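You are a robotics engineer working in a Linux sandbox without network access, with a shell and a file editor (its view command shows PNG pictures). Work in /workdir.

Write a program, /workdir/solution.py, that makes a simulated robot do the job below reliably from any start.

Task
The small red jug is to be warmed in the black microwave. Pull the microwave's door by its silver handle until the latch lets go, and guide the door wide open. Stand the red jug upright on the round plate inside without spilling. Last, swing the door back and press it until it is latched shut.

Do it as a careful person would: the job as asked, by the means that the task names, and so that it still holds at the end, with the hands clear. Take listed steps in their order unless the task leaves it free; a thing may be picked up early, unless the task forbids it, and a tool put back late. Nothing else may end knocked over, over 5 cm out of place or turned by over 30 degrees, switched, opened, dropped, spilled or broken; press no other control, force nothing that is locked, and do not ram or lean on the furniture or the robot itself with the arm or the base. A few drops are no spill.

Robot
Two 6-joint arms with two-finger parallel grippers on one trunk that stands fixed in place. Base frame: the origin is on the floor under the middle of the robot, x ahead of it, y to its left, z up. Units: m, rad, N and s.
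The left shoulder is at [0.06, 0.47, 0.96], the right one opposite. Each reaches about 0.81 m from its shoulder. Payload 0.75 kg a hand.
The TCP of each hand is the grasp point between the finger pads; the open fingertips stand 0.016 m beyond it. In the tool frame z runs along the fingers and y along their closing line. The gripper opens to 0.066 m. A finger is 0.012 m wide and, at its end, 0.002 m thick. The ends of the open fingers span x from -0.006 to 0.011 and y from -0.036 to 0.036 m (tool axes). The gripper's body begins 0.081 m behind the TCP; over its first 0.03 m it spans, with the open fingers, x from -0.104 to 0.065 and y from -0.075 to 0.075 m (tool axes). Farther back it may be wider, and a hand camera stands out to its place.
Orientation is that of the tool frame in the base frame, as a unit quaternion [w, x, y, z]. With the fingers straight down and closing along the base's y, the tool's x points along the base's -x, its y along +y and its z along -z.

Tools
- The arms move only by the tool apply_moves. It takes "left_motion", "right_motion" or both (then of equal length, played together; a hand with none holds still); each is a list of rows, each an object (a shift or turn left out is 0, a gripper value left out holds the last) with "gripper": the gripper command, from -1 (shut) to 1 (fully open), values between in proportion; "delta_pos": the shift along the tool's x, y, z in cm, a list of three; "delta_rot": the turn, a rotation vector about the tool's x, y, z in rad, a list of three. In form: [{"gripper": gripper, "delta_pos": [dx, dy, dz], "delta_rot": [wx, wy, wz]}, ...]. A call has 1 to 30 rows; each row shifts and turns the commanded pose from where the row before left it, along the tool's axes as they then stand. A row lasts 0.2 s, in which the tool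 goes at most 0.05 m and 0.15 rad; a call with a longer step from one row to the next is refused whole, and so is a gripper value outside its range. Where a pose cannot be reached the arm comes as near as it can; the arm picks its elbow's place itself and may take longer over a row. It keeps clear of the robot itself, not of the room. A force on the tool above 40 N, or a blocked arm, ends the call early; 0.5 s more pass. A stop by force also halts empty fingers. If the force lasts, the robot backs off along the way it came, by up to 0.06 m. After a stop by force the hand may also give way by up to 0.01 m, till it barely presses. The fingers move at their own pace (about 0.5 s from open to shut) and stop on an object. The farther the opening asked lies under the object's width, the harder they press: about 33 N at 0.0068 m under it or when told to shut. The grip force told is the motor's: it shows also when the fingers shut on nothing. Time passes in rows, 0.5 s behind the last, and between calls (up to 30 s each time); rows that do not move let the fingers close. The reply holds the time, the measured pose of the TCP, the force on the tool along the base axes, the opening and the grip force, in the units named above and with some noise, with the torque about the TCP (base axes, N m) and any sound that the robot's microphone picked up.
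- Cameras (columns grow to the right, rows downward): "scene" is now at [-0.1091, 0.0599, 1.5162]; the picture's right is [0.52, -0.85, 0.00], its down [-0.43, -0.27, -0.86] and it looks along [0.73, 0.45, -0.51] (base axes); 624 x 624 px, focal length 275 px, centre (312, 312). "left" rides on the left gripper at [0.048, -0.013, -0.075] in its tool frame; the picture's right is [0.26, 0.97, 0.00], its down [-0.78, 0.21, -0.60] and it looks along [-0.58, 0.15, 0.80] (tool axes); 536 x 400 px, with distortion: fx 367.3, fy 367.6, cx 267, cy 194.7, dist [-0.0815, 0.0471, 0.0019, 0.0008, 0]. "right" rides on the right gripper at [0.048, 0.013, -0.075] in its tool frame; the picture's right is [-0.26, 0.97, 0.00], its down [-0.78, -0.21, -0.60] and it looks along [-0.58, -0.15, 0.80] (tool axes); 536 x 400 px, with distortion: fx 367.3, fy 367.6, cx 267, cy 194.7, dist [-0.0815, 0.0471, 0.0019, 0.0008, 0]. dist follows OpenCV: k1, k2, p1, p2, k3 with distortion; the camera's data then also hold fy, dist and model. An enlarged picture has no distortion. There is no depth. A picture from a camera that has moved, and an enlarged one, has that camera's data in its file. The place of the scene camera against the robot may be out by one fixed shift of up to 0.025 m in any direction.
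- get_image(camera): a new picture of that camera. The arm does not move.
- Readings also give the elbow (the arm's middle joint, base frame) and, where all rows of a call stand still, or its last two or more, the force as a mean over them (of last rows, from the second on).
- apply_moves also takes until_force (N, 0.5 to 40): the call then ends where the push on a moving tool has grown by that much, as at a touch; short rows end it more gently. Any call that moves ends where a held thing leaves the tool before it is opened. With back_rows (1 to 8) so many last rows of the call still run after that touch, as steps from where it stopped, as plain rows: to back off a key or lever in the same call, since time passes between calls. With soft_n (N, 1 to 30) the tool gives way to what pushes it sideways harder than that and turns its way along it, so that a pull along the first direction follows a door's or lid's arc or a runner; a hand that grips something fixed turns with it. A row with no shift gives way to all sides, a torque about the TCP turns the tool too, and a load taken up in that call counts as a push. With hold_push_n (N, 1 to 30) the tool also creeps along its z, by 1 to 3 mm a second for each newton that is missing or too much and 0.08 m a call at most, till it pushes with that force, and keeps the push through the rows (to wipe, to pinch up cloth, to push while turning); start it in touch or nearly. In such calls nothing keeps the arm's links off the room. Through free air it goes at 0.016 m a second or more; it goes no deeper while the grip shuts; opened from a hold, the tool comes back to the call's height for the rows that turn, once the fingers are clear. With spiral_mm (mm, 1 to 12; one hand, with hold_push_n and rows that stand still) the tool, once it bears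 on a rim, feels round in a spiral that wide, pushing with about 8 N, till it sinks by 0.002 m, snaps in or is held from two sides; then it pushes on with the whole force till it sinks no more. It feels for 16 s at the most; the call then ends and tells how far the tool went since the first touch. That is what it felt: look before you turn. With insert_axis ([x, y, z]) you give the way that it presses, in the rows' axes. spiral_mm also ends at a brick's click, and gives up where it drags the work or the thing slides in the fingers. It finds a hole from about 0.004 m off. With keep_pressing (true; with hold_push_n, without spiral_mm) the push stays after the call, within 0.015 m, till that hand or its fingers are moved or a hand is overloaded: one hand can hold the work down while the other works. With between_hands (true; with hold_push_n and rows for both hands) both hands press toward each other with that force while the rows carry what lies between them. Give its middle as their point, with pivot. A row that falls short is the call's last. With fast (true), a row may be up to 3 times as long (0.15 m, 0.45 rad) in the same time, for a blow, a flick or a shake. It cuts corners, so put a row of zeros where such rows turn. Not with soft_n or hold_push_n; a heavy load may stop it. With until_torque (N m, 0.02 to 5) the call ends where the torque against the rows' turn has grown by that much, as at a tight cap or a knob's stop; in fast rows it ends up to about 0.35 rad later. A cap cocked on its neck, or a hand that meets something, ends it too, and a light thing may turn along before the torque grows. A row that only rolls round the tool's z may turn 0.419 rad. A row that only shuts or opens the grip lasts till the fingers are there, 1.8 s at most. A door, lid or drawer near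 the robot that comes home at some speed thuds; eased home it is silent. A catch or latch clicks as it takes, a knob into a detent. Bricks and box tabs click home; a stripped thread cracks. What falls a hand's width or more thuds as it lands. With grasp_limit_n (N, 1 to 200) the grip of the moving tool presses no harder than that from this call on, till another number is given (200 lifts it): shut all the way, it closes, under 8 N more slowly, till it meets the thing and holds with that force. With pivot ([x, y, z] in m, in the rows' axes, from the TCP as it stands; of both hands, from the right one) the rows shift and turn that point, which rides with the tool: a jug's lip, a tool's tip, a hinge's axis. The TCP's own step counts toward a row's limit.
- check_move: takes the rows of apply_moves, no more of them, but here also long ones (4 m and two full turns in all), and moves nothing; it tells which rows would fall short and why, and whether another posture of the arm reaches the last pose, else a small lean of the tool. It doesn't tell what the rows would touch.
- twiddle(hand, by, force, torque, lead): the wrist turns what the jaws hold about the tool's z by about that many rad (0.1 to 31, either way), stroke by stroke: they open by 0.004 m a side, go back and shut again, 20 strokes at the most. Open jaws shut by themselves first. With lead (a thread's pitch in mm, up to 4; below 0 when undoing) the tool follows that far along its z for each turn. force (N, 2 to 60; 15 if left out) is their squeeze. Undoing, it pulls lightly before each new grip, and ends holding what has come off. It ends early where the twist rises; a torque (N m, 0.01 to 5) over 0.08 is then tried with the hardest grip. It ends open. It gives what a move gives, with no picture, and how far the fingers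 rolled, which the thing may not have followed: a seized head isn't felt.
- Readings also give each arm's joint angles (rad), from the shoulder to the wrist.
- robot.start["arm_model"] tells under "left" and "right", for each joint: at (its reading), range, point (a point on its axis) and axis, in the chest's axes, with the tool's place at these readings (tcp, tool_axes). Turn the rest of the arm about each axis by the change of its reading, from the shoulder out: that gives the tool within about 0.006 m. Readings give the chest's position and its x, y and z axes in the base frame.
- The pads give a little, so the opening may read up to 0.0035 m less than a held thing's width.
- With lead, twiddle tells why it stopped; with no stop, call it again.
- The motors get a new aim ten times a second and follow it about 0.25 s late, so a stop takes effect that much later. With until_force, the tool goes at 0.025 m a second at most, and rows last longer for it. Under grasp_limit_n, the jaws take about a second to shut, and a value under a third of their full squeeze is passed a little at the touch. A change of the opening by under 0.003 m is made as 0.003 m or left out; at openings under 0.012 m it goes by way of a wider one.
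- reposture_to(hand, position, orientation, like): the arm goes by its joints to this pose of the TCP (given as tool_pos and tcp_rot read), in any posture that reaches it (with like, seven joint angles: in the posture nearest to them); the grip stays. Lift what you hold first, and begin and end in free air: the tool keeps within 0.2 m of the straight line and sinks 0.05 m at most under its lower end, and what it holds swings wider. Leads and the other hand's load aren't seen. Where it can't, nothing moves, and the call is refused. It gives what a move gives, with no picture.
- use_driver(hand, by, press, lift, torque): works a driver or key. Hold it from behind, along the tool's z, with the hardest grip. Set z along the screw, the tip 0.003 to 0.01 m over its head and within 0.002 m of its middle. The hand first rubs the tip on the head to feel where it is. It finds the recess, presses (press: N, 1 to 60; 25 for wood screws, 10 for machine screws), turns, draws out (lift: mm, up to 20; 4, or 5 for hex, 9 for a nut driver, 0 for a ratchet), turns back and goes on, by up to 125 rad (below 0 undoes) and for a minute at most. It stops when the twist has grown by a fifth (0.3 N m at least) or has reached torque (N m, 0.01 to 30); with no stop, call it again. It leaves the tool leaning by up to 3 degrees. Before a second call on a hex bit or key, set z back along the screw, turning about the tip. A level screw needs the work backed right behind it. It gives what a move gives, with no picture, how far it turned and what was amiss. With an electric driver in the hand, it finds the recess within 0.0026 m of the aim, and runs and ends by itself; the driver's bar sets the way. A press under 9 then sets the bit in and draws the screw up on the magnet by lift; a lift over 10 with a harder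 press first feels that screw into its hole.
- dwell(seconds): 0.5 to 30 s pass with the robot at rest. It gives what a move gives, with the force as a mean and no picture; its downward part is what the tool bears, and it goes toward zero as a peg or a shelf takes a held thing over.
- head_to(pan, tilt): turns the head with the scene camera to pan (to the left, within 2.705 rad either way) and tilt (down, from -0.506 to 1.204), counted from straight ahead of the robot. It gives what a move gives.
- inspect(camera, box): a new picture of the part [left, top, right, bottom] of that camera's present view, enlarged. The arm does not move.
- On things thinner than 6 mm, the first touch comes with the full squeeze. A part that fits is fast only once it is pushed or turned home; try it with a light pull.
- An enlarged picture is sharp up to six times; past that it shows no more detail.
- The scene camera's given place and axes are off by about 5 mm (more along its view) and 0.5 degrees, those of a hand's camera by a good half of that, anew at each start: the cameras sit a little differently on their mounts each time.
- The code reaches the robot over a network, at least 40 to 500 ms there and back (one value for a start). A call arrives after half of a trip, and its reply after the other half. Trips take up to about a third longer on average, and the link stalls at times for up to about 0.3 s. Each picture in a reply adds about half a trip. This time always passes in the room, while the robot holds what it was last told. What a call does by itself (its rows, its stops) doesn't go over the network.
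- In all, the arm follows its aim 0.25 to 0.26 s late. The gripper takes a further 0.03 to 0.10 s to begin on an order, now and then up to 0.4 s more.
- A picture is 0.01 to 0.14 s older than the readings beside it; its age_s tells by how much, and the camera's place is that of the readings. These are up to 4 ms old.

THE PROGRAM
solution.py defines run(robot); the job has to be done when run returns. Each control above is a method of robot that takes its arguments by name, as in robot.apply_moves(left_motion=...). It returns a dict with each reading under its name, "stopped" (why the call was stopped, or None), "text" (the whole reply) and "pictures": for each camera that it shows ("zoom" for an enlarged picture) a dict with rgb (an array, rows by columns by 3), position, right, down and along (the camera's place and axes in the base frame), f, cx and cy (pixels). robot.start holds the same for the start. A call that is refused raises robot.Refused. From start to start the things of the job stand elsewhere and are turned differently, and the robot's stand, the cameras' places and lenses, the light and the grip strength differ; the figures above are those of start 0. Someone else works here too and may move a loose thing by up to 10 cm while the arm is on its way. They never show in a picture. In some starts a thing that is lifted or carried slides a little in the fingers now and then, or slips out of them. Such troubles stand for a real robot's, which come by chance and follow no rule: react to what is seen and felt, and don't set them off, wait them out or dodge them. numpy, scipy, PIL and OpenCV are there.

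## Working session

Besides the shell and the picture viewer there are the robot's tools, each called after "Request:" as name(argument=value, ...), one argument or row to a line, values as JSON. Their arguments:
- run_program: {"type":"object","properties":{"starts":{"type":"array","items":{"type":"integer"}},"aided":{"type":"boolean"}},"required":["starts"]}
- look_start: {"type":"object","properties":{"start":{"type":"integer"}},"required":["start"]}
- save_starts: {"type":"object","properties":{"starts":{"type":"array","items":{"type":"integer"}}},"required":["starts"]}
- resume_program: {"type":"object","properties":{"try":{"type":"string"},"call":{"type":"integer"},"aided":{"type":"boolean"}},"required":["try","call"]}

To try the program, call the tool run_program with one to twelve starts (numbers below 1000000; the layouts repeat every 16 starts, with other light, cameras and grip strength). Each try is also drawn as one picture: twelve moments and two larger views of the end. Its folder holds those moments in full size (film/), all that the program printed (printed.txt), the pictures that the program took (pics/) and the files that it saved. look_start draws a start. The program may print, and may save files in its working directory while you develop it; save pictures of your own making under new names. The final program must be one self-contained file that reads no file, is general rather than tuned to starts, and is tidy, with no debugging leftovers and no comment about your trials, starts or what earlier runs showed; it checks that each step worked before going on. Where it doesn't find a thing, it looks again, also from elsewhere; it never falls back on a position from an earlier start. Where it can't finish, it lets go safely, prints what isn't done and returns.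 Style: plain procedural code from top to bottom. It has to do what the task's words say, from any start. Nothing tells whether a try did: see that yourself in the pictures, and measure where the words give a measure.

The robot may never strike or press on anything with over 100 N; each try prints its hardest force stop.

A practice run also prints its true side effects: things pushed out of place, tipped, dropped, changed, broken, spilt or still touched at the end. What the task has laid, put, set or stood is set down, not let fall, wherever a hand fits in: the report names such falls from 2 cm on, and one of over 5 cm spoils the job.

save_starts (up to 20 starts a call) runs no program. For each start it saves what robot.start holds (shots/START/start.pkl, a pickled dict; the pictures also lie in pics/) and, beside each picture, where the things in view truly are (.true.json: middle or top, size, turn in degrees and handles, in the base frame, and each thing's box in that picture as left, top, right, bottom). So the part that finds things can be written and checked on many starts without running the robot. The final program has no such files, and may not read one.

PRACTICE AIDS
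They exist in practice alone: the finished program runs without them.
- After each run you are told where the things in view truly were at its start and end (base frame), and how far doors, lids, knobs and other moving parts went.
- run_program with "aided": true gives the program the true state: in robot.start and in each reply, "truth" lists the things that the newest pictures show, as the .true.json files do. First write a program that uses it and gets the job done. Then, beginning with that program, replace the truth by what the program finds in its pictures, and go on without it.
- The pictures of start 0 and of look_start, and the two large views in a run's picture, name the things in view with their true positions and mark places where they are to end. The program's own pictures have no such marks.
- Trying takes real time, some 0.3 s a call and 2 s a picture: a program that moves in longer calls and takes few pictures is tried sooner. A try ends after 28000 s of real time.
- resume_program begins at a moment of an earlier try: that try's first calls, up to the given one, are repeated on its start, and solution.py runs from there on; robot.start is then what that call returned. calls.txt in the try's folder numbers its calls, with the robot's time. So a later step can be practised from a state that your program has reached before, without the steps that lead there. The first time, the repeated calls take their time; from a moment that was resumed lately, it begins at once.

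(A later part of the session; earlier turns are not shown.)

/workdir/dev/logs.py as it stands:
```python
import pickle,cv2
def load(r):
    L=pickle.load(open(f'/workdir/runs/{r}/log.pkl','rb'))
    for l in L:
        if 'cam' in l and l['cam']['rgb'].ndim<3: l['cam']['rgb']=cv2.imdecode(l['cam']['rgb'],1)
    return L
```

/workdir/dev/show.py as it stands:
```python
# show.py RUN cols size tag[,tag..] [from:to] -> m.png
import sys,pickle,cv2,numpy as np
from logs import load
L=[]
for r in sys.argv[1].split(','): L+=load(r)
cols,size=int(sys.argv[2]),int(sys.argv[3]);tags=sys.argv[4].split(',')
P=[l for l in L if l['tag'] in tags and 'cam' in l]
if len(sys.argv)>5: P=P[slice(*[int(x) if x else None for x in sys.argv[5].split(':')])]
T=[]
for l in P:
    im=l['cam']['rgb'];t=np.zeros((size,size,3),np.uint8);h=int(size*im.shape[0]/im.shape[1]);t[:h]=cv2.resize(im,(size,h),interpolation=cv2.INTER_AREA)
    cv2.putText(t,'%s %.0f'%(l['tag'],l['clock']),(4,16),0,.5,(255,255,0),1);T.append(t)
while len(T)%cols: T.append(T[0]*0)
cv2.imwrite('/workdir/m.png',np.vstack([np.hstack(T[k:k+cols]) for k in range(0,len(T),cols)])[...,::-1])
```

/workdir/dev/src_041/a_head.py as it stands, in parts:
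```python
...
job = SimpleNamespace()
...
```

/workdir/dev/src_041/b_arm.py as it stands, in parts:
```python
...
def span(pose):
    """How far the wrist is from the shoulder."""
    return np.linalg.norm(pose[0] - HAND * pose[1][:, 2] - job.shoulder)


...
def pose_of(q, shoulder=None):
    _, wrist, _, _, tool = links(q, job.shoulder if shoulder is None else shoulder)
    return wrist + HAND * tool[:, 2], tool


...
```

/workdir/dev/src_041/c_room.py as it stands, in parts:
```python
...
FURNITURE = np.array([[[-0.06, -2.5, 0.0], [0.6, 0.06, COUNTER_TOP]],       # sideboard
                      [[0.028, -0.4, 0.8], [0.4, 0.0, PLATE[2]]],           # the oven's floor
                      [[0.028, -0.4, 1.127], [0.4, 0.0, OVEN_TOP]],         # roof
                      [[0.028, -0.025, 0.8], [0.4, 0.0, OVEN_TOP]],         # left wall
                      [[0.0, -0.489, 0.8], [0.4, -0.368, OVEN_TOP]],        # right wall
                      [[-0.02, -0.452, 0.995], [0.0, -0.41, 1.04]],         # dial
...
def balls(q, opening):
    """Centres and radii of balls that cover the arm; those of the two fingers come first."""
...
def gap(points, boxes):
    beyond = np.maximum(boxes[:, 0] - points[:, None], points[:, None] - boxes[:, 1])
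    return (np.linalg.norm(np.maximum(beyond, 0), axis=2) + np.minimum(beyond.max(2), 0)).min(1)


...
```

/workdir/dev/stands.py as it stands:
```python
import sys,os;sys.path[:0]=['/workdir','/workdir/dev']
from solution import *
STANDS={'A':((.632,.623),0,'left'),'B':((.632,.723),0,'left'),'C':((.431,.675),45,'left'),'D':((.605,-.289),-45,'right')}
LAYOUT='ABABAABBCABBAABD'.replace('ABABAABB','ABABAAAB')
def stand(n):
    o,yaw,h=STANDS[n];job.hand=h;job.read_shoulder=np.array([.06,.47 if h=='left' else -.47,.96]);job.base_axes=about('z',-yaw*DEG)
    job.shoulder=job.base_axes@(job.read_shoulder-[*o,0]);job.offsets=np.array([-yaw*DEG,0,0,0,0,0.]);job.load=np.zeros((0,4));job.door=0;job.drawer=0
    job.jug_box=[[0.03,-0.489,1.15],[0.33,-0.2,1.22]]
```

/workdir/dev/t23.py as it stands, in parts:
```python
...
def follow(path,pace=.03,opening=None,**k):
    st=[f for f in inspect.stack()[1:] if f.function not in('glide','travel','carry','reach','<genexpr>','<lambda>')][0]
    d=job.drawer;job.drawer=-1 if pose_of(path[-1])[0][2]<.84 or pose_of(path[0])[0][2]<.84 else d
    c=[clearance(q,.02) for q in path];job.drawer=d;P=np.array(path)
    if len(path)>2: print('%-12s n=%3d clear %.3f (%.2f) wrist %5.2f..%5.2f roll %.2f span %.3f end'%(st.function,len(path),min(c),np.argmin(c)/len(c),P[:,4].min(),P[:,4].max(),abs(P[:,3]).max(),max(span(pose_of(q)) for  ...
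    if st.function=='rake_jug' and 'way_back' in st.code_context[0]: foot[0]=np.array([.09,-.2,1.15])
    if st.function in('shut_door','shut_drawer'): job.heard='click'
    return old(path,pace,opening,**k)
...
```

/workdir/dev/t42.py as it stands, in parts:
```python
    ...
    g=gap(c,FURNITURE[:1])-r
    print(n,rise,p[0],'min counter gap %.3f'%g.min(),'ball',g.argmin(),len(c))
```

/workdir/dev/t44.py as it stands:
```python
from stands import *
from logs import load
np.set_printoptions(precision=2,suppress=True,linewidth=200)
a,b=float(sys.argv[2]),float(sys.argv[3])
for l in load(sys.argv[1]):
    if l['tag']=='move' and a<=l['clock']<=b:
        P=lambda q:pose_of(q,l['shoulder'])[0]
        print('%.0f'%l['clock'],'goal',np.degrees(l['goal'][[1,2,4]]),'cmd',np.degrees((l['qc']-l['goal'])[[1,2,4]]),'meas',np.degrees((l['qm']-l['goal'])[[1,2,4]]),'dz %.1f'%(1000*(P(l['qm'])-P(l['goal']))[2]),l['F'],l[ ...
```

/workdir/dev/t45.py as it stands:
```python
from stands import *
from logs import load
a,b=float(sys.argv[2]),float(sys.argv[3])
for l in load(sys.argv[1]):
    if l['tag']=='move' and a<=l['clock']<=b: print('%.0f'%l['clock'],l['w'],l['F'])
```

Request:
run_program(
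  starts=[140,106,111,101,83,84,86,87,91,93,121,112],
  aided=true,
)

```text
start 140: the program ran to its end; ended at 449 s after 259 calls; force stops 2, the hardest at 40 N; side effects: none; picture: runs/042_start140/film.png
truly, at the start (base frame, m): microwave door middle [0.646, 0.436, 1.011], turned to 0.0 degrees (shut 0.0, open 100.0); starter culture jug middle [0.861, 0.221, 1.183], turned -124.0 degrees; microwave time dial middle [0.621, 0.192, 1.017], turned to -0.0 degrees (shut 0.0, open 330.0); microwave stop button middle [0.63, 0.214, 0.909], slid to -0.0 (shut 0.0, open 0.002); microwave start button middle [0.63, 0.17, 0.909], slid to -0.0 (shut 0.0, open 0.002)
truly, at the end (base frame, m): microwave door middle [0.646, 0.436, 1.011], turned to -0.0 degrees (shut 0.0, open 100.0); starter culture jug middle [0.794, 0.41, 0.945], turned -82.0 degrees
truly, parts that move: microwave door turns from 0 (shut) to 100 (open) degrees: 0 at the start, 0 to 91.9 on the way, -0 at the end; microwave time dial turns from 0 (shut) to 330 (open) degrees: -0 at the start, -0 to -0 on the way, -0 at the end; microwave stop button slides from 0 (shut) to 2 (open) mm: -0 at the start, -0 to -0 on the way, -0 at the end; microwave start button slides from 0 (shut) to 2 (open) mm: -0 at the start, -0 to -0 on the way, -0 at the end; microwave turntable turns from 0 (shut) to 90 (open) degrees: 0 at the start, 0 to 0 on the way, -0 at the end; rice cooker heat dial turns from 210 (shut) to 0 (open) degrees: 210 at the start, 210 to 210 on the way, 210 at the end; second sideboard drawer slides from 0 (shut) to 320 (open) mm: 0 at the start, 0 to 0 on the way, 0 at the end; first sideboard drawer slides from 0 (shut) to 320 (open) mm: 0 at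 the start, 0 to 237.7 on the way, -0 at the end

start 106: the program ran to its end; ended at 441 s after 201 calls; force stops 0; side effects: none; picture: runs/042_start106/film.png
truly, at the start (base frame, m): microwave door middle [0.646, 0.536, 1.011], turned to 0.0 degrees (shut 0.0, open 100.0); starter culture jug middle [0.842, 0.296, 1.183], turned 49.0 degrees; microwave plate top [0.826, 0.528, 0.912], turned -90.0 degrees
truly, at the end (base frame, m): microwave door middle [0.646, 0.536, 1.011], turned to -0.0 degrees (shut 0.0, open 100.0); starter culture jug middle [0.797, 0.509, 0.945], turned -82.0 degrees; microwave time dial middle [0.621, 0.292, 1.017], turned to -0.0 degrees (shut 0.0, open 330.0)
truly, parts that move: microwave door turns from 0 (shut) to 100 (open) degrees: 0 at the start, 0 to 92.2 on the way, -0 at the end; microwave time dial turns from 0 (shut) to 330 (open) degrees: -0 at the start, -0 to -0 on the way, -0 at the end; microwave stop button slides from 0 (shut) to 2 (open) mm: -0 at the start, -0 to -0 on the way, -0 at the end; microwave start button slides from 0 (shut) to 2 (open) mm: -0 at the start, -0 to -0 on the way, -0 at the end; microwave turntable turns from 0 (shut) to 90 (open) degrees: 0 at the start, 0 to 0.1 on the way, 0 at the end; rice cooker heat dial turns from 210 (shut) to 0 (open) degrees: 210 at the start, 210 to 210 on the way, 210 at the end; second sideboard drawer slides from 0 (shut) to 320 (open) mm: 0 at the start, 0 to 0 on the way, 0 at the end; first sideboard drawer slides from 0 (shut) to 320 (open) mm: 0 at the start, 0 to 236.4 on the way, 0.6 at the end

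start 111: the program ran to its end; ended at 181 s after 86 calls; force stops 1, the hardest at 40 N; side effects: none; picture: runs/042_start111/film.png
truly, at the start (base frame, m): microwave door middle [0.482, -0.431, 1.011], turned to 0.0 degrees (shut 0.0, open 100.0); starter culture jug middle [0.425, -0.621, 1.183], turned 41.0 degrees; microwave time dial middle [0.291, -0.586, 1.017], turned to -0.0 degrees (shut 0.0, open 330.0); microwave stop button middle [0.313, -0.577, 0.909], slid to -0.0 (shut 0.0, open 0.002); microwave start button middle [0.282, -0.608, 0.909], slid to -0.0 (shut 0.0, open 0.002); microwave turntable middle [0.604, -0.565, 0.908], turned to 0.0 degrees (shut 0.0, open 90.0)
truly, at the end (base frame, m): microwave door middle [0.482, -0.431, 1.011], turned to -0.0 degrees (shut 0.0, open 100.0); starter culture jug middle [0.616, -0.49, 0.945], turned 87.0 degrees; microwave plate top [0.604, -0.565, 0.912], turned -135.0 degrees; microwave time dial middle [0.291, -0.586, 1.017], turned to -0.0 degrees (shut 0.0, open 330.0); microwave stop button middle [0.313, -0.577, 0.909], slid to -0.0 (shut 0.0, open 0.002); microwave start button middle [0.282, -0.608, 0.909], slid to -0.0 (shut 0.0, open 0.002)
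truly, parts that move: microwave door turns from 0 (shut) to 100 (open) degrees: 0 at the start, 0 to 81.8 on the way, -0 at the end; microwave time dial turns from 0 (shut) to 330 (open) degrees: -0 at the start, -0 to -0 on the way, -0 at the end; microwave stop button slides from 0 (shut) to 2 (open) mm: -0 at the start, -0 to -0 on the way, -0 at the end; microwave start button slides from 0 (shut) to 2 (open) mm: -0 at the start, -0 to -0 on the way, -0 at the end; microwave turntable turns from 0 (shut) to 90 (open) degrees: 0 at the start, -0.4 to 0.2 on the way, 0.2 at the end; rice cooker heat dial turns from 210 (shut) to 0 (open) degrees: 210 at the start, 210 to 210 on the way, 210 at the end; first sideboard drawer slides from 0 (shut) to 320 (open) mm: 0 at the start, 0 to 0 on the way, 0 at the end

start 101: the program ran to its end; ended at 360 s after 210 calls; force stops 0; side effects: none; picture: runs/042_start101/film.png
truly, at the start (base frame, m): microwave door middle [0.646, 0.436, 1.011], turned to 0.0 degrees (shut 0.0, open 100.0); starter culture jug middle [0.833, 0.187, 1.183], turned 143.0 degrees; microwave time dial middle [0.621, 0.192, 1.017], turned to -0.0 degrees (shut 0.0, open 330.0); microwave stop button middle [0.63, 0.214, 0.909], slid to -0.0 (shut 0.0, open 0.002); microwave start button middle [0.63, 0.17, 0.909], slid to -0.0 (shut 0.0, open 0.002)
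truly, at the end (base frame, m): microwave door middle [0.646, 0.436, 1.011], turned to -0.0 degrees (shut 0.0, open 100.0); starter culture jug middle [0.797, 0.412, 0.945], turned -89.0 degrees; microwave time dial middle [0.621, 0.192, 1.017], turned to -0.0 degrees (shut 0.0, open 330.0)
truly, parts that move: microwave door turns from 0 (shut) to 100 (open) degrees: 0 at the start, 0 to 91.2 on the way, -0 at the end; microwave time dial turns from 0 (shut) to 330 (open) degrees: -0 at the start, -0 to -0 on the way, -0 at the end; microwave stop button slides from 0 (shut) to 2 (open) mm: -0 at the start, -0 to -0 on the way, -0 at the end; microwave start button slides from 0 (shut) to 2 (open) mm: -0 at the start, -0 to -0 on the way, -0 at the end; microwave turntable turns from 0 (shut) to 90 (open) degrees: 0 at the start, 0 to 0.1 on the way, 0.1 at the end; rice cooker heat dial turns from 210 (shut) to 0 (open) degrees: 210 at the start, 210 to 210 on the way, 210 at the end; second sideboard drawer slides from 0 (shut) to 320 (open) mm: 0 at the start, 0 to 0 on the way, 0 at the end; first sideboard drawer slides from 0 (shut) to 320 (open) mm: 0 at the start, 0 to 238.3 on the way, -0 at the end

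start 83: the program ran to its end; ended at 378 s after 199 calls; force stops 2, the hardest at 40 N; side effects: none; picture: runs/042_start83/film.png
truly, at the start (base frame, m): microwave door middle [0.646, 0.536, 1.011], turned to 0.0 degrees (shut 0.0, open 100.0); starter culture jug middle [0.818, 0.277, 1.183], turned -17.0 degrees; microwave plate top [0.826, 0.528, 0.912], turned -90.0 degrees; microwave time dial middle [0.621, 0.292, 1.017], turned to -0.0 degrees (shut 0.0, open 330.0); microwave stop button middle [0.63, 0.314, 0.909], slid to -0.0 (shut 0.0, open 0.002); microwave start button middle [0.63, 0.27, 0.909], slid to -0.0 (shut 0.0, open 0.002)
truly, at the end (base frame, m): microwave door middle [0.646, 0.536, 1.011], turned to -0.0 degrees (shut 0.0, open 100.0); starter culture jug middle [0.795, 0.51, 0.945], turned -86.0 degrees; microwave time dial middle [0.621, 0.292, 1.017], turned to -0.0 degrees (shut 0.0, open 330.0)
truly, parts that move: microwave door turns from 0 (shut) to 100 (open) degrees: 0 at the start, 0 to 92.3 on the way, -0 at the end; microwave time dial turns from 0 (shut) to 330 (open) degrees: -0 at the start, -0 to -0 on the way, -0 at the end; microwave stop button slides from 0 (shut) to 2 (open) mm: -0 at the start, -0 to -0 on the way, -0 at the end; microwave start button slides from 0 (shut) to 2 (open) mm: -0 at the start, -0 to -0 on the way, -0 at the end; microwave turntable turns from 0 (shut) to 90 (open) degrees: 0 at the start, -0.2 to 0 on the way, -0.2 at the end; rice cooker heat dial turns from 210 (shut) to 0 (open) degrees: 210 at the start, 210 to 210 on the way, 210 at the end; second sideboard drawer slides from 0 (shut) to 320 (open) mm: 0 at the start, 0 to 0 on the way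, 0 at the end; first sideboard drawer slides from 0 (shut) to 320 (open) mm: 0 at the start, 0 to 237.8 on the way, 0.7 at the end

start 84: the program ran to its end; ended at 205 s after 108 calls; force stops 0; side effects: none; picture: runs/042_start84/film.png
truly, at the start (base frame, m): microwave door middle [0.646, 0.436, 1.011], turned to 0.0 degrees (shut 0.0, open 100.0); starter culture jug middle [0.699, 0.189, 1.183], turned 69.0 degrees; microwave time dial middle [0.621, 0.192, 1.017], turned to -0.0 degrees (shut 0.0, open 330.0)
truly, at the end (base frame, m): microwave door middle [0.646, 0.436, 1.011], turned to -0.0 degrees (shut 0.0, open 100.0); starter culture jug middle [0.764, 0.452, 0.945], turned 114.0 degrees; microwave plate top [0.826, 0.428, 0.912], turned -90.0 degrees
truly, parts that move: microwave door turns from 0 (shut) to 100 (open) degrees: 0 at the start, 0 to 92.1 on the way, -0 at the end; microwave time dial turns from 0 (shut) to 330 (open) degrees: -0 at the start, -0 to -0 on the way, -0 at the end; microwave start button slides from 0 (shut) to 2 (open) mm: -0 at the start, -0 to -0 on the way, -0 at the end; microwave stop button slides from 0 (shut) to 2 (open) mm: -0 at the start, -0 to -0 on the way, -0 at the end; rice cooker heat dial turns from 210 (shut) to 0 (open) degrees: 210 at the start, 210 to 210 on the way, 210 at the end; microwave turntable turns from 0 (shut) to 90 (open) degrees: 0 at the start, 0 to 0 on the way, 0 at the end; second sideboard drawer slides from 0 (shut) to 320 (open) mm: 0 at the start, 0 to 0 on the way, 0 at the end; first sideboard drawer slides from 0 (shut) to 320 (open) mm: 0 at the start, 0 to 0 on the way, 0 at the end

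start 86: the program ran to its end; ended at 380 s after 217 calls; force stops 1, the hardest at 40 N; side effects: none; picture: runs/042_start86/film.png
truly, at the start (base frame, m): microwave door middle [0.646, 0.436, 1.011], turned to 0.0 degrees (shut 0.0, open 100.0); starter culture jug middle [0.779, 0.248, 1.183], turned -148.0 degrees; microwave time dial middle [0.621, 0.192, 1.017], turned to -0.0 degrees (shut 0.0, open 330.0); microwave stop button middle [0.63, 0.214, 0.909], slid to -0.0 (shut 0.0, open 0.002)
truly, at the end (base frame, m): microwave door middle [0.646, 0.436, 1.011], turned to -0.0 degrees (shut 0.0, open 100.0); starter culture jug middle [0.797, 0.412, 0.945], turned -83.0 degrees; microwave time dial middle [0.621, 0.192, 1.017], turned to -0.0 degrees (shut 0.0, open 330.0)
truly, parts that move: microwave door turns from 0 (shut) to 100 (open) degrees: 0 at the start, 0 to 92.1 on the way, -0 at the end; microwave time dial turns from 0 (shut) to 330 (open) degrees: -0 at the start, -0 to -0 on the way, -0 at the end; microwave stop button slides from 0 (shut) to 2 (open) mm: -0 at the start, -0 to -0 on the way, -0 at the end; microwave start button slides from 0 (shut) to 2 (open) mm: -0 at the start, -0 to -0 on the way, -0 at the end; microwave turntable turns from 0 (shut) to 90 (open) degrees: 0 at the start, 0 to 0 on the way, -0 at the end; rice cooker heat dial turns from 210 (shut) to 0 (open) degrees: 210 at the start, 210 to 210 on the way, 210 at the end; second sideboard drawer slides from 0 (shut) to 320 (open) mm: 0 at the start, 0 to 0 on the way, 0 at the end; first sideboard drawer slides from 0 (shut) to 320 (open) mm: 0 at the start, 0 to 238.8 on the way, -0 at the end

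start 87: the program ran to its end; ended at 378 s after 180 calls; force stops 1, the hardest at 40 N; side effects: none; picture: runs/042_start87/film.png
truly, at the start (base frame, m): microwave door middle [0.646, 0.536, 1.011], turned to 0.0 degrees (shut 0.0, open 100.0); starter culture jug middle [0.771, 0.392, 1.183], turned 109.0 degrees; microwave plate top [0.826, 0.528, 0.912], turned -90.0 degrees; microwave time dial middle [0.621, 0.292, 1.017], turned to -0.0 degrees (shut 0.0, open 330.0); microwave stop button middle [0.63, 0.314, 0.909], slid to -0.0 (shut 0.0, open 0.002); microwave start button middle [0.63, 0.27, 0.909], slid to -0.0 (shut 0.0, open 0.002)
truly, at the end (base frame, m): microwave door middle [0.646, 0.536, 1.011], turned to -0.0 degrees (shut 0.0, open 100.0); starter culture jug middle [0.797, 0.54, 0.945], turned 88.0 degrees; microwave time dial middle [0.621, 0.292, 1.017], turned to -0.0 degrees (shut 0.0, open 330.0)
truly, parts that move: microwave door turns from 0 (shut) to 100 (open) degrees: 0 at the start, 0 to 91.6 on the way, -0 at the end; microwave time dial turns from 0 (shut) to 330 (open) degrees: -0 at the start, -0 to -0 on the way, -0 at the end; microwave stop button slides from 0 (shut) to 2 (open) mm: -0 at the start, -0 to -0 on the way, -0 at the end; microwave start button slides from 0 (shut) to 2 (open) mm: -0 at the start, -0 to -0 on the way, -0 at the end; microwave turntable turns from 0 (shut) to 90 (open) degrees: 0 at the start, 0 to 0 on the way, -0 at the end; rice cooker heat dial turns from 210 (shut) to 0 (open) degrees: 210 at the start, 210 to 210 on the way, 210 at the end; second sideboard drawer slides from 0 (shut) to 320 (open) mm: 0 at the start, 0 to 0 on the way, 0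 at the end; first sideboard drawer slides from 0 (shut) to 320 (open) mm: 0 at the start, 0 to 238.8 on the way, -0 at the end

start 91: the program ran to its end; ended at 405 s after 213 calls; force stops 0; side effects: none; picture: runs/042_start91/film.png
truly, at the start (base frame, m): microwave door middle [0.646, 0.536, 1.011], turned to 0.0 degrees (shut 0.0, open 100.0); starter culture jug middle [0.788, 0.308, 1.183], turned 134.0 degrees
truly, at the end (base frame, m): microwave door middle [0.646, 0.536, 1.011], turned to -0.0 degrees (shut 0.0, open 100.0); microwave time dial middle [0.621, 0.292, 1.017], turned to -0.0 degrees (shut 0.0, open 330.0)
truly, parts that move: microwave door turns from 0 (shut) to 100 (open) degrees: 0 at the start, 0 to 92.5 on the way, -0 at the end; microwave time dial turns from 0 (shut) to 330 (open) degrees: -0 at the start, -0 to -0 on the way, -0 at the end; microwave stop button slides from 0 (shut) to 2 (open) mm: -0 at the start, -0 to -0 on the way, -0 at the end; microwave start button slides from 0 (shut) to 2 (open) mm: -0 at the start, -0 to -0 on the way, -0 at the end; rice cooker heat dial turns from 210 (shut) to 0 (open) degrees: 210 at the start, 210 to 210 on the way, 210 at the end; microwave turntable turns from 0 (shut) to 90 (open) degrees: 0 at the start, 0 to 0.1 on the way, 0.1 at the end; second sideboard drawer slides from 0 (shut) to 320 (open) mm: 0 at the start, 0 to 0 on the way, 0 at the end; first sideboard drawer slides from 0 (shut) to 320 (open) mm: 0 at the start, 0 to 235.9 on the way, -0 at the end

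start 93: the program ran to its end; ended at 306 s after 186 calls; force stops 0; side effects: none; picture: runs/042_start93/film.png
truly, at the start (base frame, m): microwave door middle [0.646, 0.436, 1.011], turned to 0.0 degrees (shut 0.0, open 100.0); starter culture jug middle [0.707, 0.237, 1.183], turned 122.0 degrees
truly, at the end (base frame, m): microwave door middle [0.646, 0.436, 1.011], turned to -0.0 degrees (shut 0.0, open 100.0); starter culture jug middle [0.8, 0.448, 0.945], turned 80.0 degrees; microwave plate top [0.826, 0.428, 0.912], turned -90.0 degrees; microwave time dial middle [0.621, 0.192, 1.017], turned to -0.0 degrees (shut 0.0, open 330.0)
truly, parts that move: microwave door turns from 0 (shut) to 100 (open) degrees: 0 at the start, 0 to 91.5 on the way, -0 at the end; microwave time dial turns from 0 (shut) to 330 (open) degrees: -0 at the start, -0 to -0 on the way, -0 at the end; microwave start button slides from 0 (shut) to 2 (open) mm: -0 at the start, -0 to -0 on the way, -0 at the end; microwave stop button slides from 0 (shut) to 2 (open) mm: -0 at the start, -0 to -0 on the way, -0 at the end; rice cooker heat dial turns from 210 (shut) to 0 (open) degrees: 210 at the start, 210 to 210 on the way, 210 at the end; microwave turntable turns from 0 (shut) to 90 (open) degrees: 0 at the start, 0 to 0.1 on the way, 0.1 at the end; second sideboard drawer slides from 0 (shut) to 320 (open) mm: 0 at the start, 0 to 0 on the way, 0 at the end; first sideboard drawer slides from 0 (shut) to 320 (open) mm: 0 at the start, 0 to 0 on the way, 0 at the end

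start 121: the program ran to its end; ended at 299 s after 177 calls; force stops 0; side effects: best spoon on the floor; best spoon was pushed out of place; picture: runs/042_start121/film.png
truly, at the start (base frame, m): microwave door middle [0.646, 0.436, 1.011], turned to 0.0 degrees (shut 0.0, open 100.0); starter culture jug middle [0.84, 0.246, 1.183], turned -146.0 degrees; microwave plate top [0.826, 0.428, 0.912], turned -90.0 degrees; microwave time dial middle [0.621, 0.192, 1.017], turned to -0.0 degrees (shut 0.0, open 330.0); microwave stop button middle [0.63, 0.214, 0.909], slid to -0.0 (shut 0.0, open 0.002); microwave start button middle [0.63, 0.17, 0.909], slid to -0.0 (shut 0.0, open 0.002)
truly, at the end (base frame, m): microwave door middle [0.445, 0.615, 1.011], turned to 91.8 degrees (shut 0.0, open 100.0); starter culture jug middle [0.731, 0.54, 1.183], turned -160.0 degrees; microwave plate top [0.826, 0.428, 0.912], turned -90.0 degrees
truly, parts that move: microwave door turns from 0 (shut) to 100 (open) degrees: 0 at the start, 0 to 91.8 on the way, 91.8 at the end; microwave time dial turns from 0 (shut) to 330 (open) degrees: -0 at the start, -0 to -0 on the way, -0 at the end; microwave stop button slides from 0 (shut) to 2 (open) mm: -0 at the start, -0 to -0 on the way, -0 at the end; microwave start button slides from 0 (shut) to 2 (open) mm: -0 at the start, -0 to -0 on the way, -0 at the end; microwave turntable turns from 0 (shut) to 90 (open) degrees: 0 at the start, 0 to 0 on the way, 0 at the end; rice cooker heat dial turns from 210 (shut) to 0 (open) degrees: 210 at the start, 210 to 210 on the way, 210 at the end; second sideboard drawer slides from 0 (shut) to 320 (open) mm: 0 at the start, 0 to 0 on the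 way, 0 at the end; first sideboard drawer slides from 0 (shut) to 320 (open) mm: 0 at the start, 0 to 240.6 on the way, -0 at the end
Not done: standing the jug on the plate and latching the door (the spoon wasn't found again).
Not done: putting the spoon back (the spoon wasn't found again).

start 112: the program ran to its end; ended at 416 s after 205 calls; force stops 0; side effects: none; picture: runs/042_start112/film.png
truly, at the start (base frame, m): microwave door middle [0.646, 0.436, 1.011], turned to 0.0 degrees (shut 0.0, open 100.0); starter culture jug middle [0.81, 0.18, 1.183], turned 38.0 degrees; microwave plate top [0.826, 0.428, 0.912], turned -90.0 degrees; microwave time dial middle [0.621, 0.192, 1.017], turned to -0.0 degrees (shut 0.0, open 330.0)
truly, at the end (base frame, m): microwave door middle [0.646, 0.436, 1.011], turned to -0.0 degrees (shut 0.0, open 100.0); starter culture jug middle [0.792, 0.409, 0.945], turned -73.0 degrees; microwave time dial middle [0.621, 0.192, 1.017], turned to -0.0 degrees (shut 0.0, open 330.0)
truly, parts that move: microwave door turns from 0 (shut) to 100 (open) degrees: 0 at the start, 0 to 91.7 on the way, -0 at the end; microwave time dial turns from 0 (shut) to 330 (open) degrees: -0 at the start, -0 to -0 on the way, -0 at the end; microwave stop button slides from 0 (shut) to 2 (open) mm: -0 at the start, -0 to -0 on the way, -0 at the end; microwave start button slides from 0 (shut) to 2 (open) mm: -0 at the start, -0 to -0 on the way, -0 at the end; rice cooker heat dial turns from 210 (shut) to 0 (open) degrees: 210 at the start, 210 to 210 on the way, 210 at the end; microwave turntable turns from 0 (shut) to 90 (open) degrees: 0 at the start, 0 to 0 on the way, -0 at the end; second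 sideboard drawer slides from 0 (shut) to 320 (open) mm: 0 at the start, 0 to 0 on the way, 0 at the end; first sideboard drawer slides from 0 (shut) to 320 (open) mm: 0 at the start, 0 to 239.2 on the way, -0 at the end
```

```bash
cd /workdir; cp -r dev/src dev/src_042; grep -v " settle \| afresh \| down \| leg \| view \| tips \| calibrated \| pull \| pushed \| snapshot " runs/042_start121/trace.txt | cut -c1-170 | sed -n 6,40p; echo; for s in 140 111 83 86 87; do grep -B1 -h "force on the tool" runs/042_start$s/trace.txt | cut -c1-75; done
```

```text
61 swung 91.76 (0.0118, 29.9)  [-6.5, -10.9, 0.4] [-0.0018  0.0003 -0.0003]
65 jug [ 0.2223 -0.3685  1.15  ] True
74 ahead [0.0012 0.0006 0.    ]
74 yaw 1.3645803 213
74 plan [ 0.2224 -0.3679  1.15  ] 213 0.8247 None None
100 slid 0.2395 (0.0074, 30.1) [19.7, -1.8, 0.1] 
109 spoon 0.58955514 [-0.2383 -0.2503  0.695 ] 1.5
130 leaning (0.0085, 30.1) 0.074 [ 0.0003 -0.001   0.0014]
143 at end [-0.001  -0.0012 -0.0007]
150 armed (0.0122, 29.7) 0.7932114
150 jug [ 0.2222 -0.3685  1.15  ] True
150 stroke 0.8247 0.8307 0.6837 1 22.88 0.05158 0.01709
155 ahead [0.0016 0.0006 0.    ]
162 lane (0.0122, 30.2) [ 0.0014 -0.0008  0.    ]
178 swept (0.0122, 30.0) [-0.0004 -0.0051 -0.0027]
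189 armed (0.0118, 30.0) 0.829164
189 jug [ 0.1156 -0.0765  1.15  ] True
189 stroke 0.6924 0.6984 0.6584 -1 -5.965 0.04901 0
194 ahead [ 0.0028 -0.0006  0.    ]
198 cut stopped in row 11 (left hand): the held thing left the tool; the commanded pose is now the measured one ['stopped in row 11 (left hand): the held thing left the t
206 armed (0.0, 20.6) 0.14584298
206 jug [ 0.1156 -0.0765  1.15  ] True
210 ahead [-0.0036  0.      0.    ]
210 yaw 0.0 18
212 ahead [-0.0012 -0.002   0.    ]
212 yaw 1.277665 201
212 plan [ 0.1156 -0.0765  1.15  ] 201 0.6924 None None
216 spoon 0.177341 [-0.2379 -0.3015  0.695 ] 16.5
218 spoon 0.17064379 [-0.2309 -0.2549  0.695 ] -13.5
220 spoon 0.18857071 [-0.2321 -0.2588  0.695 ] -12
234 spoon 0.17793456 [-0.2312 -0.2554  0.695 ] -13.5
235 spoon 0.17234142 [-0.2304 -0.2542  0.695 ] -13.5
237 spoon 0.17388843 [-0.2312 -0.2557  0.695 ] -13.5
242 lost
242 lost

47 handle 0 (0.0117, 31.3) [-0.0004  0.0011 -0.0009]
48 cut stopped in row 6 (left hand): the force on the tool passed its limit
--
430 handle 91.91 (0.0117, 31.7) [-0.001   0.001  -0.0011]
442 cut stopped in row 14 (left hand): the force on the tool passed its lim
124 mouth (0.046, 29.1) [-0.      0.0006 -0.0032]
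129 cut stopped in row 20 (right hand): the force on the tool passed its li
88 on pull (0.0069, 23.9) [ 0.0024  0.0003 -0.0002]
90 cut stopped in row 4 (left hand): the force on the tool passed its limit
91 afresh None (0.0069, 23.9) [-0.      0.0009 -0.001  -0.      0.0001  0. 
93 cut stopped in row 6 (left hand): the force on the tool passed its limit
340 pushed -0.005 [-0.0004 -0.0028 -0.0051] [-21.3, 1.4, 8.7] 
342 cut stopped in row 1 (left hand): the force on the tool passed its limi
       [-0.9336,  0.    , -0.3584]]))]
266 cut stopped in row 4 (left hand): the force on the tool passed its limi
```

```bash
cd /workdir/runs; stat -c '%y %n' 041_start124/film.png 041_start88/film.png 042_start140/film.png 042_start84/film.png 042_start84/solution.py ../solution.py | cut -c12-19,36-; cd ../dev; python3 t45.py 042_start121 176 200;  awk '$2>186 && $2<200' ../runs/042_start121/calls.txt | cut -c1-100; grep -h "left the tool" ../runs/042_start121/trace.txt | grep -o "\] [0-9]* \[.*"; python3 show.py 042_start121 3 450 armed,ahead,swept,lost 3:9
```

```text
00:00:00 041_start124/film.png
00:00:00 041_start88/film.png
00:00:00 042_start140/film.png
00:00:00 042_start84/film.png
10:03:13 042_start84/solution.py
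09:58:14 ../solution.py
178 (0.0122, 30.0) [18.7, -0.5, 5.3]
185 (0.0118, 30.1) [12.3, -2.0, 7.6]
186 (0.0118, 30.1) [12.3, -0.7, 7.1]
189 (0.0118, 30.0) [0.4, 1.3, 6.4]
192 (0.0118, 30.0) [-8.4, -4.4, -9.0]
194 (0.0118, 30.2) [11.3, 3.1, 5.5]
101 186.1 s apply_moves
102 188.7 s apply_moves
103 188.9 s get_image
104 189.4 s inspect
105 192.3 s apply_moves
106 194.1 s apply_moves
107 194.2 s get_image
108 197.5 s apply_moves
109 198.3 s reposture_to
] 20 [ 0.2371  0.1235  1.4454  0.      0.2287 -0.    ] [ 0.2292 -0.1653  1.752   0.0228  0.223  -0.0296]
```

View /workdir/m.png

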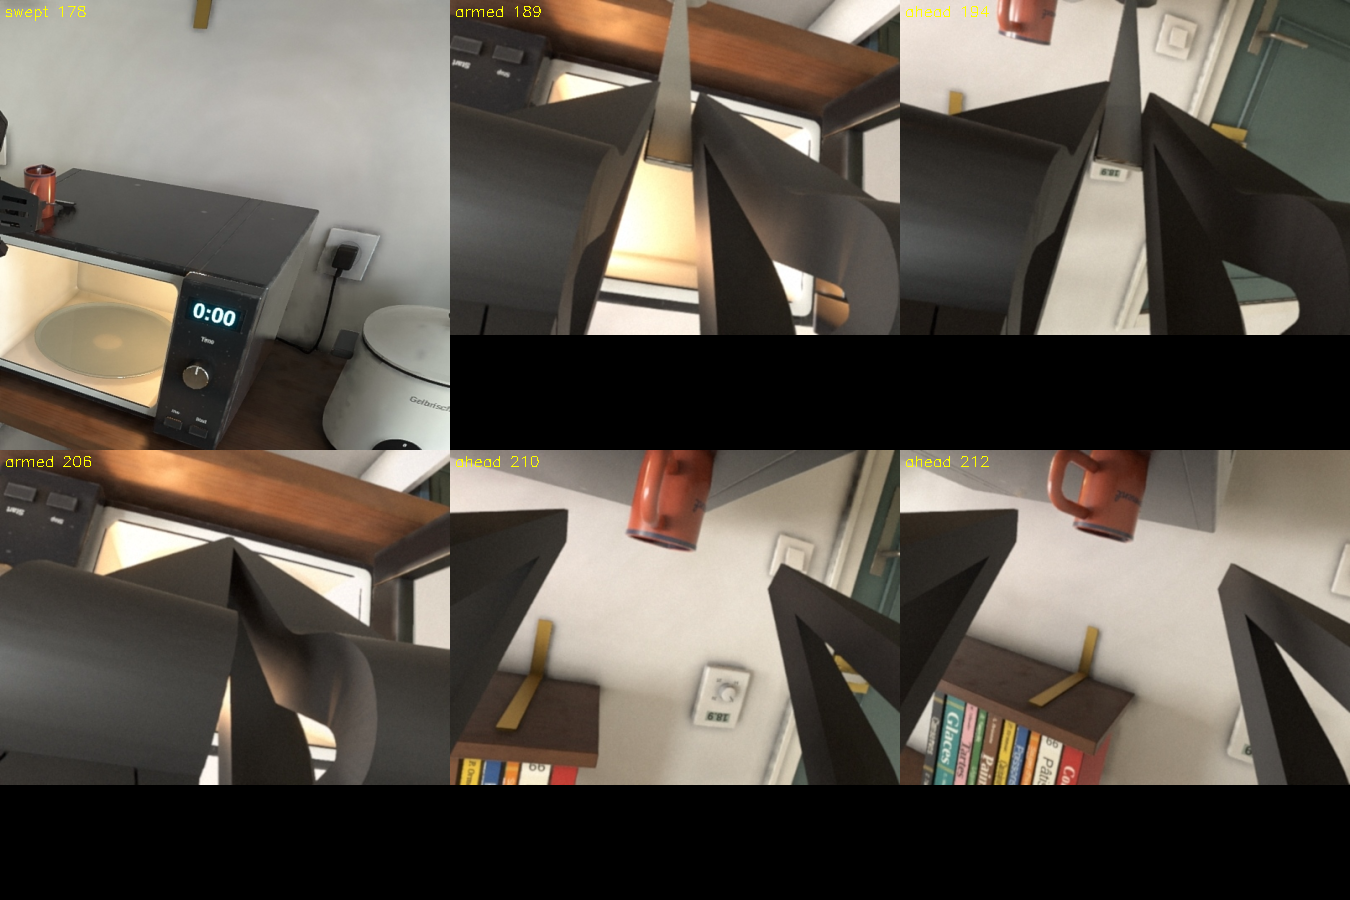

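```bash
cd /workdir/runs; stat -c '%y %n' 042_start140/* 042_start140/pics 042_start121/log.pkl 041_start124/log.pkl 041_start124/solution.py 042_start140 041_start124 | cut -c1-19,36-; cd ../dev; grep -n "trace(\|snapshot(\|record(\|width()" src/[a-w]_*.py | wc -l; awk 'length>120' src/[a-w]_*.py | grep -v "trace(" | cut -c1-170
```

```text
1970-01-01 00:00:00 042_start140/calls.txt
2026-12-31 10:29:31 042_start140/film
1970-01-01 00:00:00 042_start140/film.png
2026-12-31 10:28:47 042_start140/log.pkl
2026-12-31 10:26:28 042_start140/pics
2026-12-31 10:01:07 042_start140/printed.txt
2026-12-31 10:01:07 042_start140/solution.py
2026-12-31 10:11:08 042_start140/state_armed.pkl
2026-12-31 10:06:51 042_start140/state_drawer.pkl
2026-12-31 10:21:33 042_start140/state_laid.pkl
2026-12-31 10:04:40 042_start140/state_open.pkl
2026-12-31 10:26:19 042_start140/state_placed.pkl
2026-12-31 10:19:47 042_start140/state_raked.pkl
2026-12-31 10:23:26 042_start140/state_turned.pkl
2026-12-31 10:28:32 042_start140/trace.txt
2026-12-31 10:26:28 042_start140/pics
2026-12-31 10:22:26 042_start121/log.pkl
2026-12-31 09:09:41 041_start124/log.pkl
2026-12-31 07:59:23 041_start124/solution.py
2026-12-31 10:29:31 042_start140
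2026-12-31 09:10:50 041_start124
52
    """The jug's foot and the yaw of its handle, as both cameras see them. A hidden handle is looked for from the side."""
    """Take the hand along the drawer's run in short legs, yielding up or down; where it sticks, slowly or with a run-up."""
        if not any(glide(moved(hand_at(out), [-lead, 0, -sink]), pace=pace) for pace in (0.01, 0.004, 0.02, 0.02, 0.02)):
    """Stand the held spoon on its bowl in its own place and lower its handle, even if it hangs. False if it was lost."""
        return in_plane(job.shoulder * [1, 1, 0] + (out - CROOK) * heading(towards) + (OVEN_TOP + height + lift) * Z, slant)
        safe = np.all((spots > np.minimum(SAFE_TOP[0], spots[0] - 0.001)) & (spots < np.maximum(SAFE_TOP[1], spots[0] + 0.001)), axis=1)
            strokes.append((short > 0.028, round(-gains[count - 1], 2), handle, side, short, angles[:count], first - gains[:count]))
    return ([rake(lane, first - 0.17, 0.07), rake(lane, first - 0.17, 0.018, 15 * DEG), rake(lane, first - 0.05, 0.01), rake(lane, first, 0.002)],
            [rake(clear, min(last + 0.015, first), 0.004), rake(clear, min(last - 0.01, 0.74), 0.11), rake(clear, 0.56, 0.11)])
```

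```bash
cd /workdir/runs; awk '$1>=108 && $1<=150' 042_start111/trace.txt | grep -v " settle \| afresh " | cut -c1-330 | grep -v "^ " | sed 's/(the readings.*one.\]//' | head -22; echo; awk '$1>=255 && $1<=285' 042_start87/trace.txt | grep -v " afresh " | sed 's/(the readings.*one.\]//' | cut -c1-250| head -14; cd ../dev; python3 t44.py 042_start87 258 270; python3 show.py 042_start111,042_start87 4 400 mouth,inside,released,ahead
```

```text
124 mouth (0.046, 29.1) [-0.      0.0006 -0.0032]
129 cut stopped in row 20 (right hand): the force on the tool passed its limit at 40 N (the readings are from after the stop); the commanded pose is now the measured one ['stops so far: 1, the hardest at 40 N', 'stopped in row 20 (right hand): the force on the tool passed its limit at 40 N (the readings are from after the stop);
134 inside (0.046, 29.2) [-0.0035  0.0006  0.0016]
136 down 9 [-1.4097  1.9008 12.3341] [2.8, 0.1, 5.7]
137 down 6 [-2.868   1.0767  7.5395] [3.6, 0.3, 5.9]
138 down 3 [-3.3688  0.4303  4.0435] [4.6, -0.8, 6.1]
139 down 2.602e-15 [-2.8528  0.6234  0.941 ] [3.5, -0.9, 5.3]
140 down -3 [-3.1554  0.6465 -0.9621] [4.1, 0.8, 6.1]
141 down -6 [-2.7691  0.8491 -1.0682] [1.7, -0.2, 6.8]
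142 released [-0.0029  0.0007 -0.0009]
146 ahead [0.0036 0.0014 0.    ]
149 snapshot placed

258 settle 1 1.887 [[0.0, 0.1, -0.9, -0.18, 0.81, 0.34], [0.24, -0.43, -1.24, -0.22, 0.33, -0.02]]
258 at jug [0.0003 0.0018 0.0006]
260 carry [ 0.1691 -0.1969  0.912 ] [(array([-0.075 , -0.195 ,  0.9831]), array([[-0.356 , -0.116 ,  0.9273],
266 cut stopped in row 4 (left hand): the force on the tool passed its limit at 40 N  30 [ 0.1162  0.0923  2.1962 -0.     -0.3512  0.    ] [-0.025   0.559   0.6698  0.3905  0.7851 -0.3933]
280 settle 2 1.117 [[-0.22, -0.47, -0.13, 0.1, 0.81, -0.12], [0.07, -0.94, -1.24, -0.07, -0.43, -0.15]]
280 mouth (0.046, 33.0) [-0.     -0.0001  0.0001]
260 goal [31.04 44.65 39.79] cmd [ 0.19 -1.97  1.01] meas [ 0.7  -1.3   0.91] dz -0.3 [-29.8, 2.3, -7.9] (0.046, 32.7)
264 goal [34.09 33.28 47.25] cmd [ 0.2  -1.97  1.01] meas [ 0.49 -0.6   0.54] dz -2.9 [-31.7, 1.3, -18.0] (0.046, 32.8)
```

View /workdir/m.png

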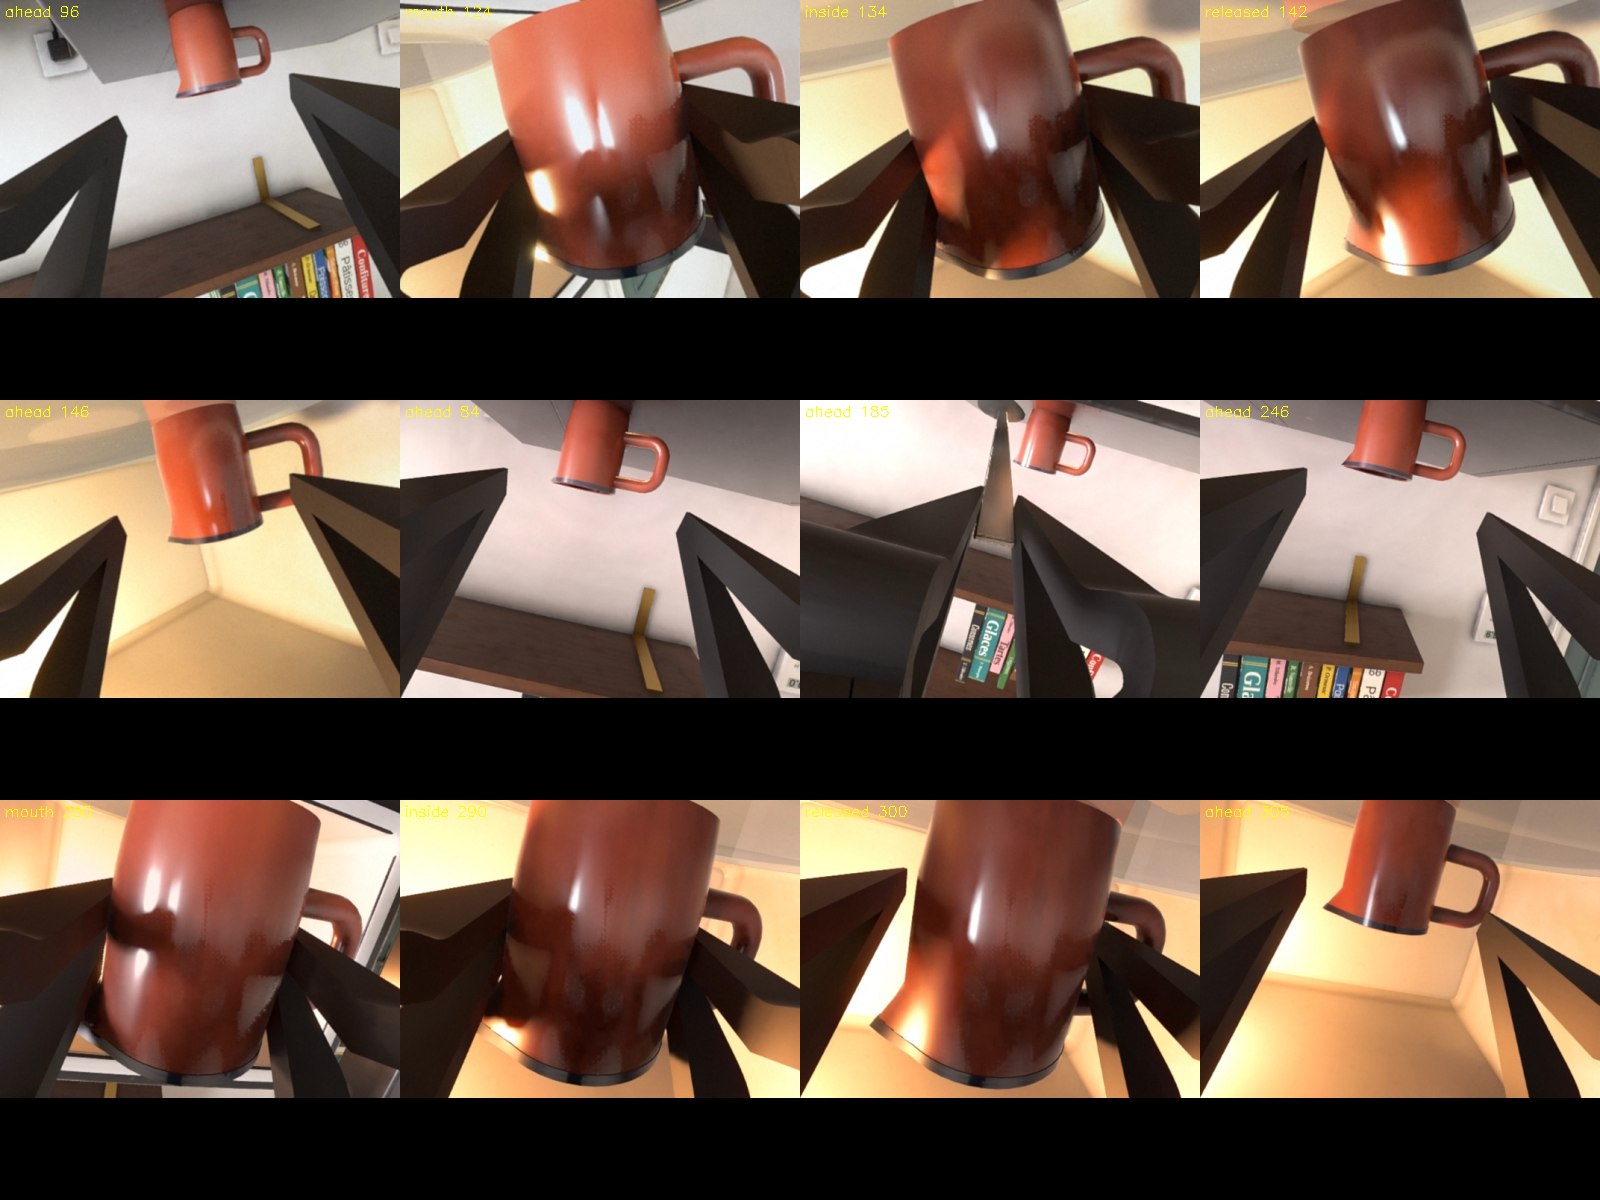

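```bash
cd /workdir/dev; grep -h "cut" ../runs/042_start111/trace.txt | grep -o "one'\].*"; grep -h -A3 " carry " ../runs/042_start111/trace.txt | head -1 | cut -c1-100; cat > t48.py <<'E'
from stands import *
from logs import load
np.set_printoptions(precision=3,suppress=True,linewidth=200)
for r in sys.argv[1].split(','):
    st=pickle_state=__import__('pickle').load(open(f'/workdir/runs/{r}/state_placed.pkl','rb'));vars(job).update(st)
    L=load(r);t0=[l['clock'] for l in L if l['tag']=='mouth'][0]
    for l in L:
        if l['tag']=='move' and t0-1<l['clock']<t0+14:
            q=l['qm']+job.offsets;c,rad=balls(q,.052);g=np.array([gap(c,FURNITURE[k:k+1])-rad for k in range(len(FURNITURE))])
            print(r[4:],'%.0f'%l['clock'],pose_of(q)[0],'span %.3f'%span(pose_of(q)),l['F'],'gap %.3f'%g.min(),np.unravel_index(g.argmin(),g.shape)[0],g.argmin()%g.shape[1])
        if l['tag']=='cut' and t0-1<l['clock']<t0+14:
            q=l['shown'][-1];c,rad=balls(q,.052);g=np.array([gap(c,FURNITURE[k:k+1])-rad for k in range(len(FURNITURE))])
            print('  cut',pose_of(q)[0],q,'gap %.3f'%g.min(),np.unravel_index(g.argmin(),g.shape)[0],g.argmin()%g.shape[1])
E
python3 t48.py 042_start111,041_start95,040_start79 | cut -c1-150 | awk 'NR<=6 || /start95|start79/' | head -20
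```

```text
one'] 30 [ 0.6948  0.289   1.989   0.     -0.3408 -0.    ] [ 0.7112 -0.0498  2.4273 -0.0132 -0.4409 -0.0048]
107 carry [ 0.1735 -0.1492  0.912 ] [(array([-0.075 , -0.195 ,  0.9831]), array([[-0.1794, -0.8657, 
start111 124 [-0.075 -0.194  0.98 ] span 0.197 [12.3, 6.2, -5.4] gap 0.071 4 8
  cut [ 0.077 -0.219  0.974] [ 0.711 -0.05   2.427 -0.013 -0.441 -0.005] gap 0.012 2 13
start111 134 [ 0.17  -0.149  0.965] span 0.377 [-14.7, 2.8, 0.0] gap 0.020 2 13
start111 135 [ 0.171 -0.148  0.962] span 0.378 [-9.1, 1.5, 2.5] gap 0.017 1 12
start111 136 [ 0.172 -0.147  0.961] span 0.378 [2.8, 0.1, 5.7] gap 0.016 1 12
start111 137 [ 0.171 -0.148  0.957] span 0.376 [3.6, 0.3, 5.9] gap 0.012 1 12
start95 93 [-0.074 -0.194  0.982] span 0.204 [1.4, -0.7, 7.0] gap 0.071 4 8
start95 100 [ 0.154 -0.169  0.961] span 0.355 [-14.8, 2.6, 0.5] gap 0.017 1 12
start95 102 [ 0.176 -0.151  0.961] span 0.383 [-15.2, 0.1, -0.1] gap 0.017 1 12
start95 103 [ 0.177 -0.149  0.961] span 0.384 [-4.5, 1.9, 4.4] gap 0.016 1 12
start95 104 [ 0.177 -0.149  0.96 ] span 0.384 [0.8, 0.4, 2.2] gap 0.014 1 12
start95 105 [ 0.176 -0.149  0.955] span 0.382 [4.1, 0.8, 5.5] gap 0.010 1 12
start95 106 [ 0.176 -0.149  0.952] span 0.382 [4.2, 1.1, 5.6] gap 0.007 1 12
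start95 107 [ 0.176 -0.149  0.951] span 0.381 [0.2, 1.2, 6.5] gap 0.005 1 12
start79 93 [-0.076 -0.195  0.98 ] span 0.201 [1.5, 2.3, -12.5] gap 0.071 4 8
start79 100 [ 0.157 -0.162  0.96 ] span 0.361 [-15.1, -0.4, -0.9] gap 0.016 1 12
start79 101 [ 0.171 -0.15   0.96 ] span 0.379 [-16.0, 1.8, -0.6] gap 0.016 1 12
start79 102 [ 0.171 -0.149  0.957] span 0.379 [-13.1, 2.0, 2.5] gap 0.014 1 12
start79 103 [ 0.172 -0.148  0.956] span 0.379 [-0.6, 1.4, 5.3] gap 0.012 1 12
start79 104 [ 0.173 -0.148  0.954] span 0.379 [3.6, -1.6, 6.7] gap 0.009 1 12
```

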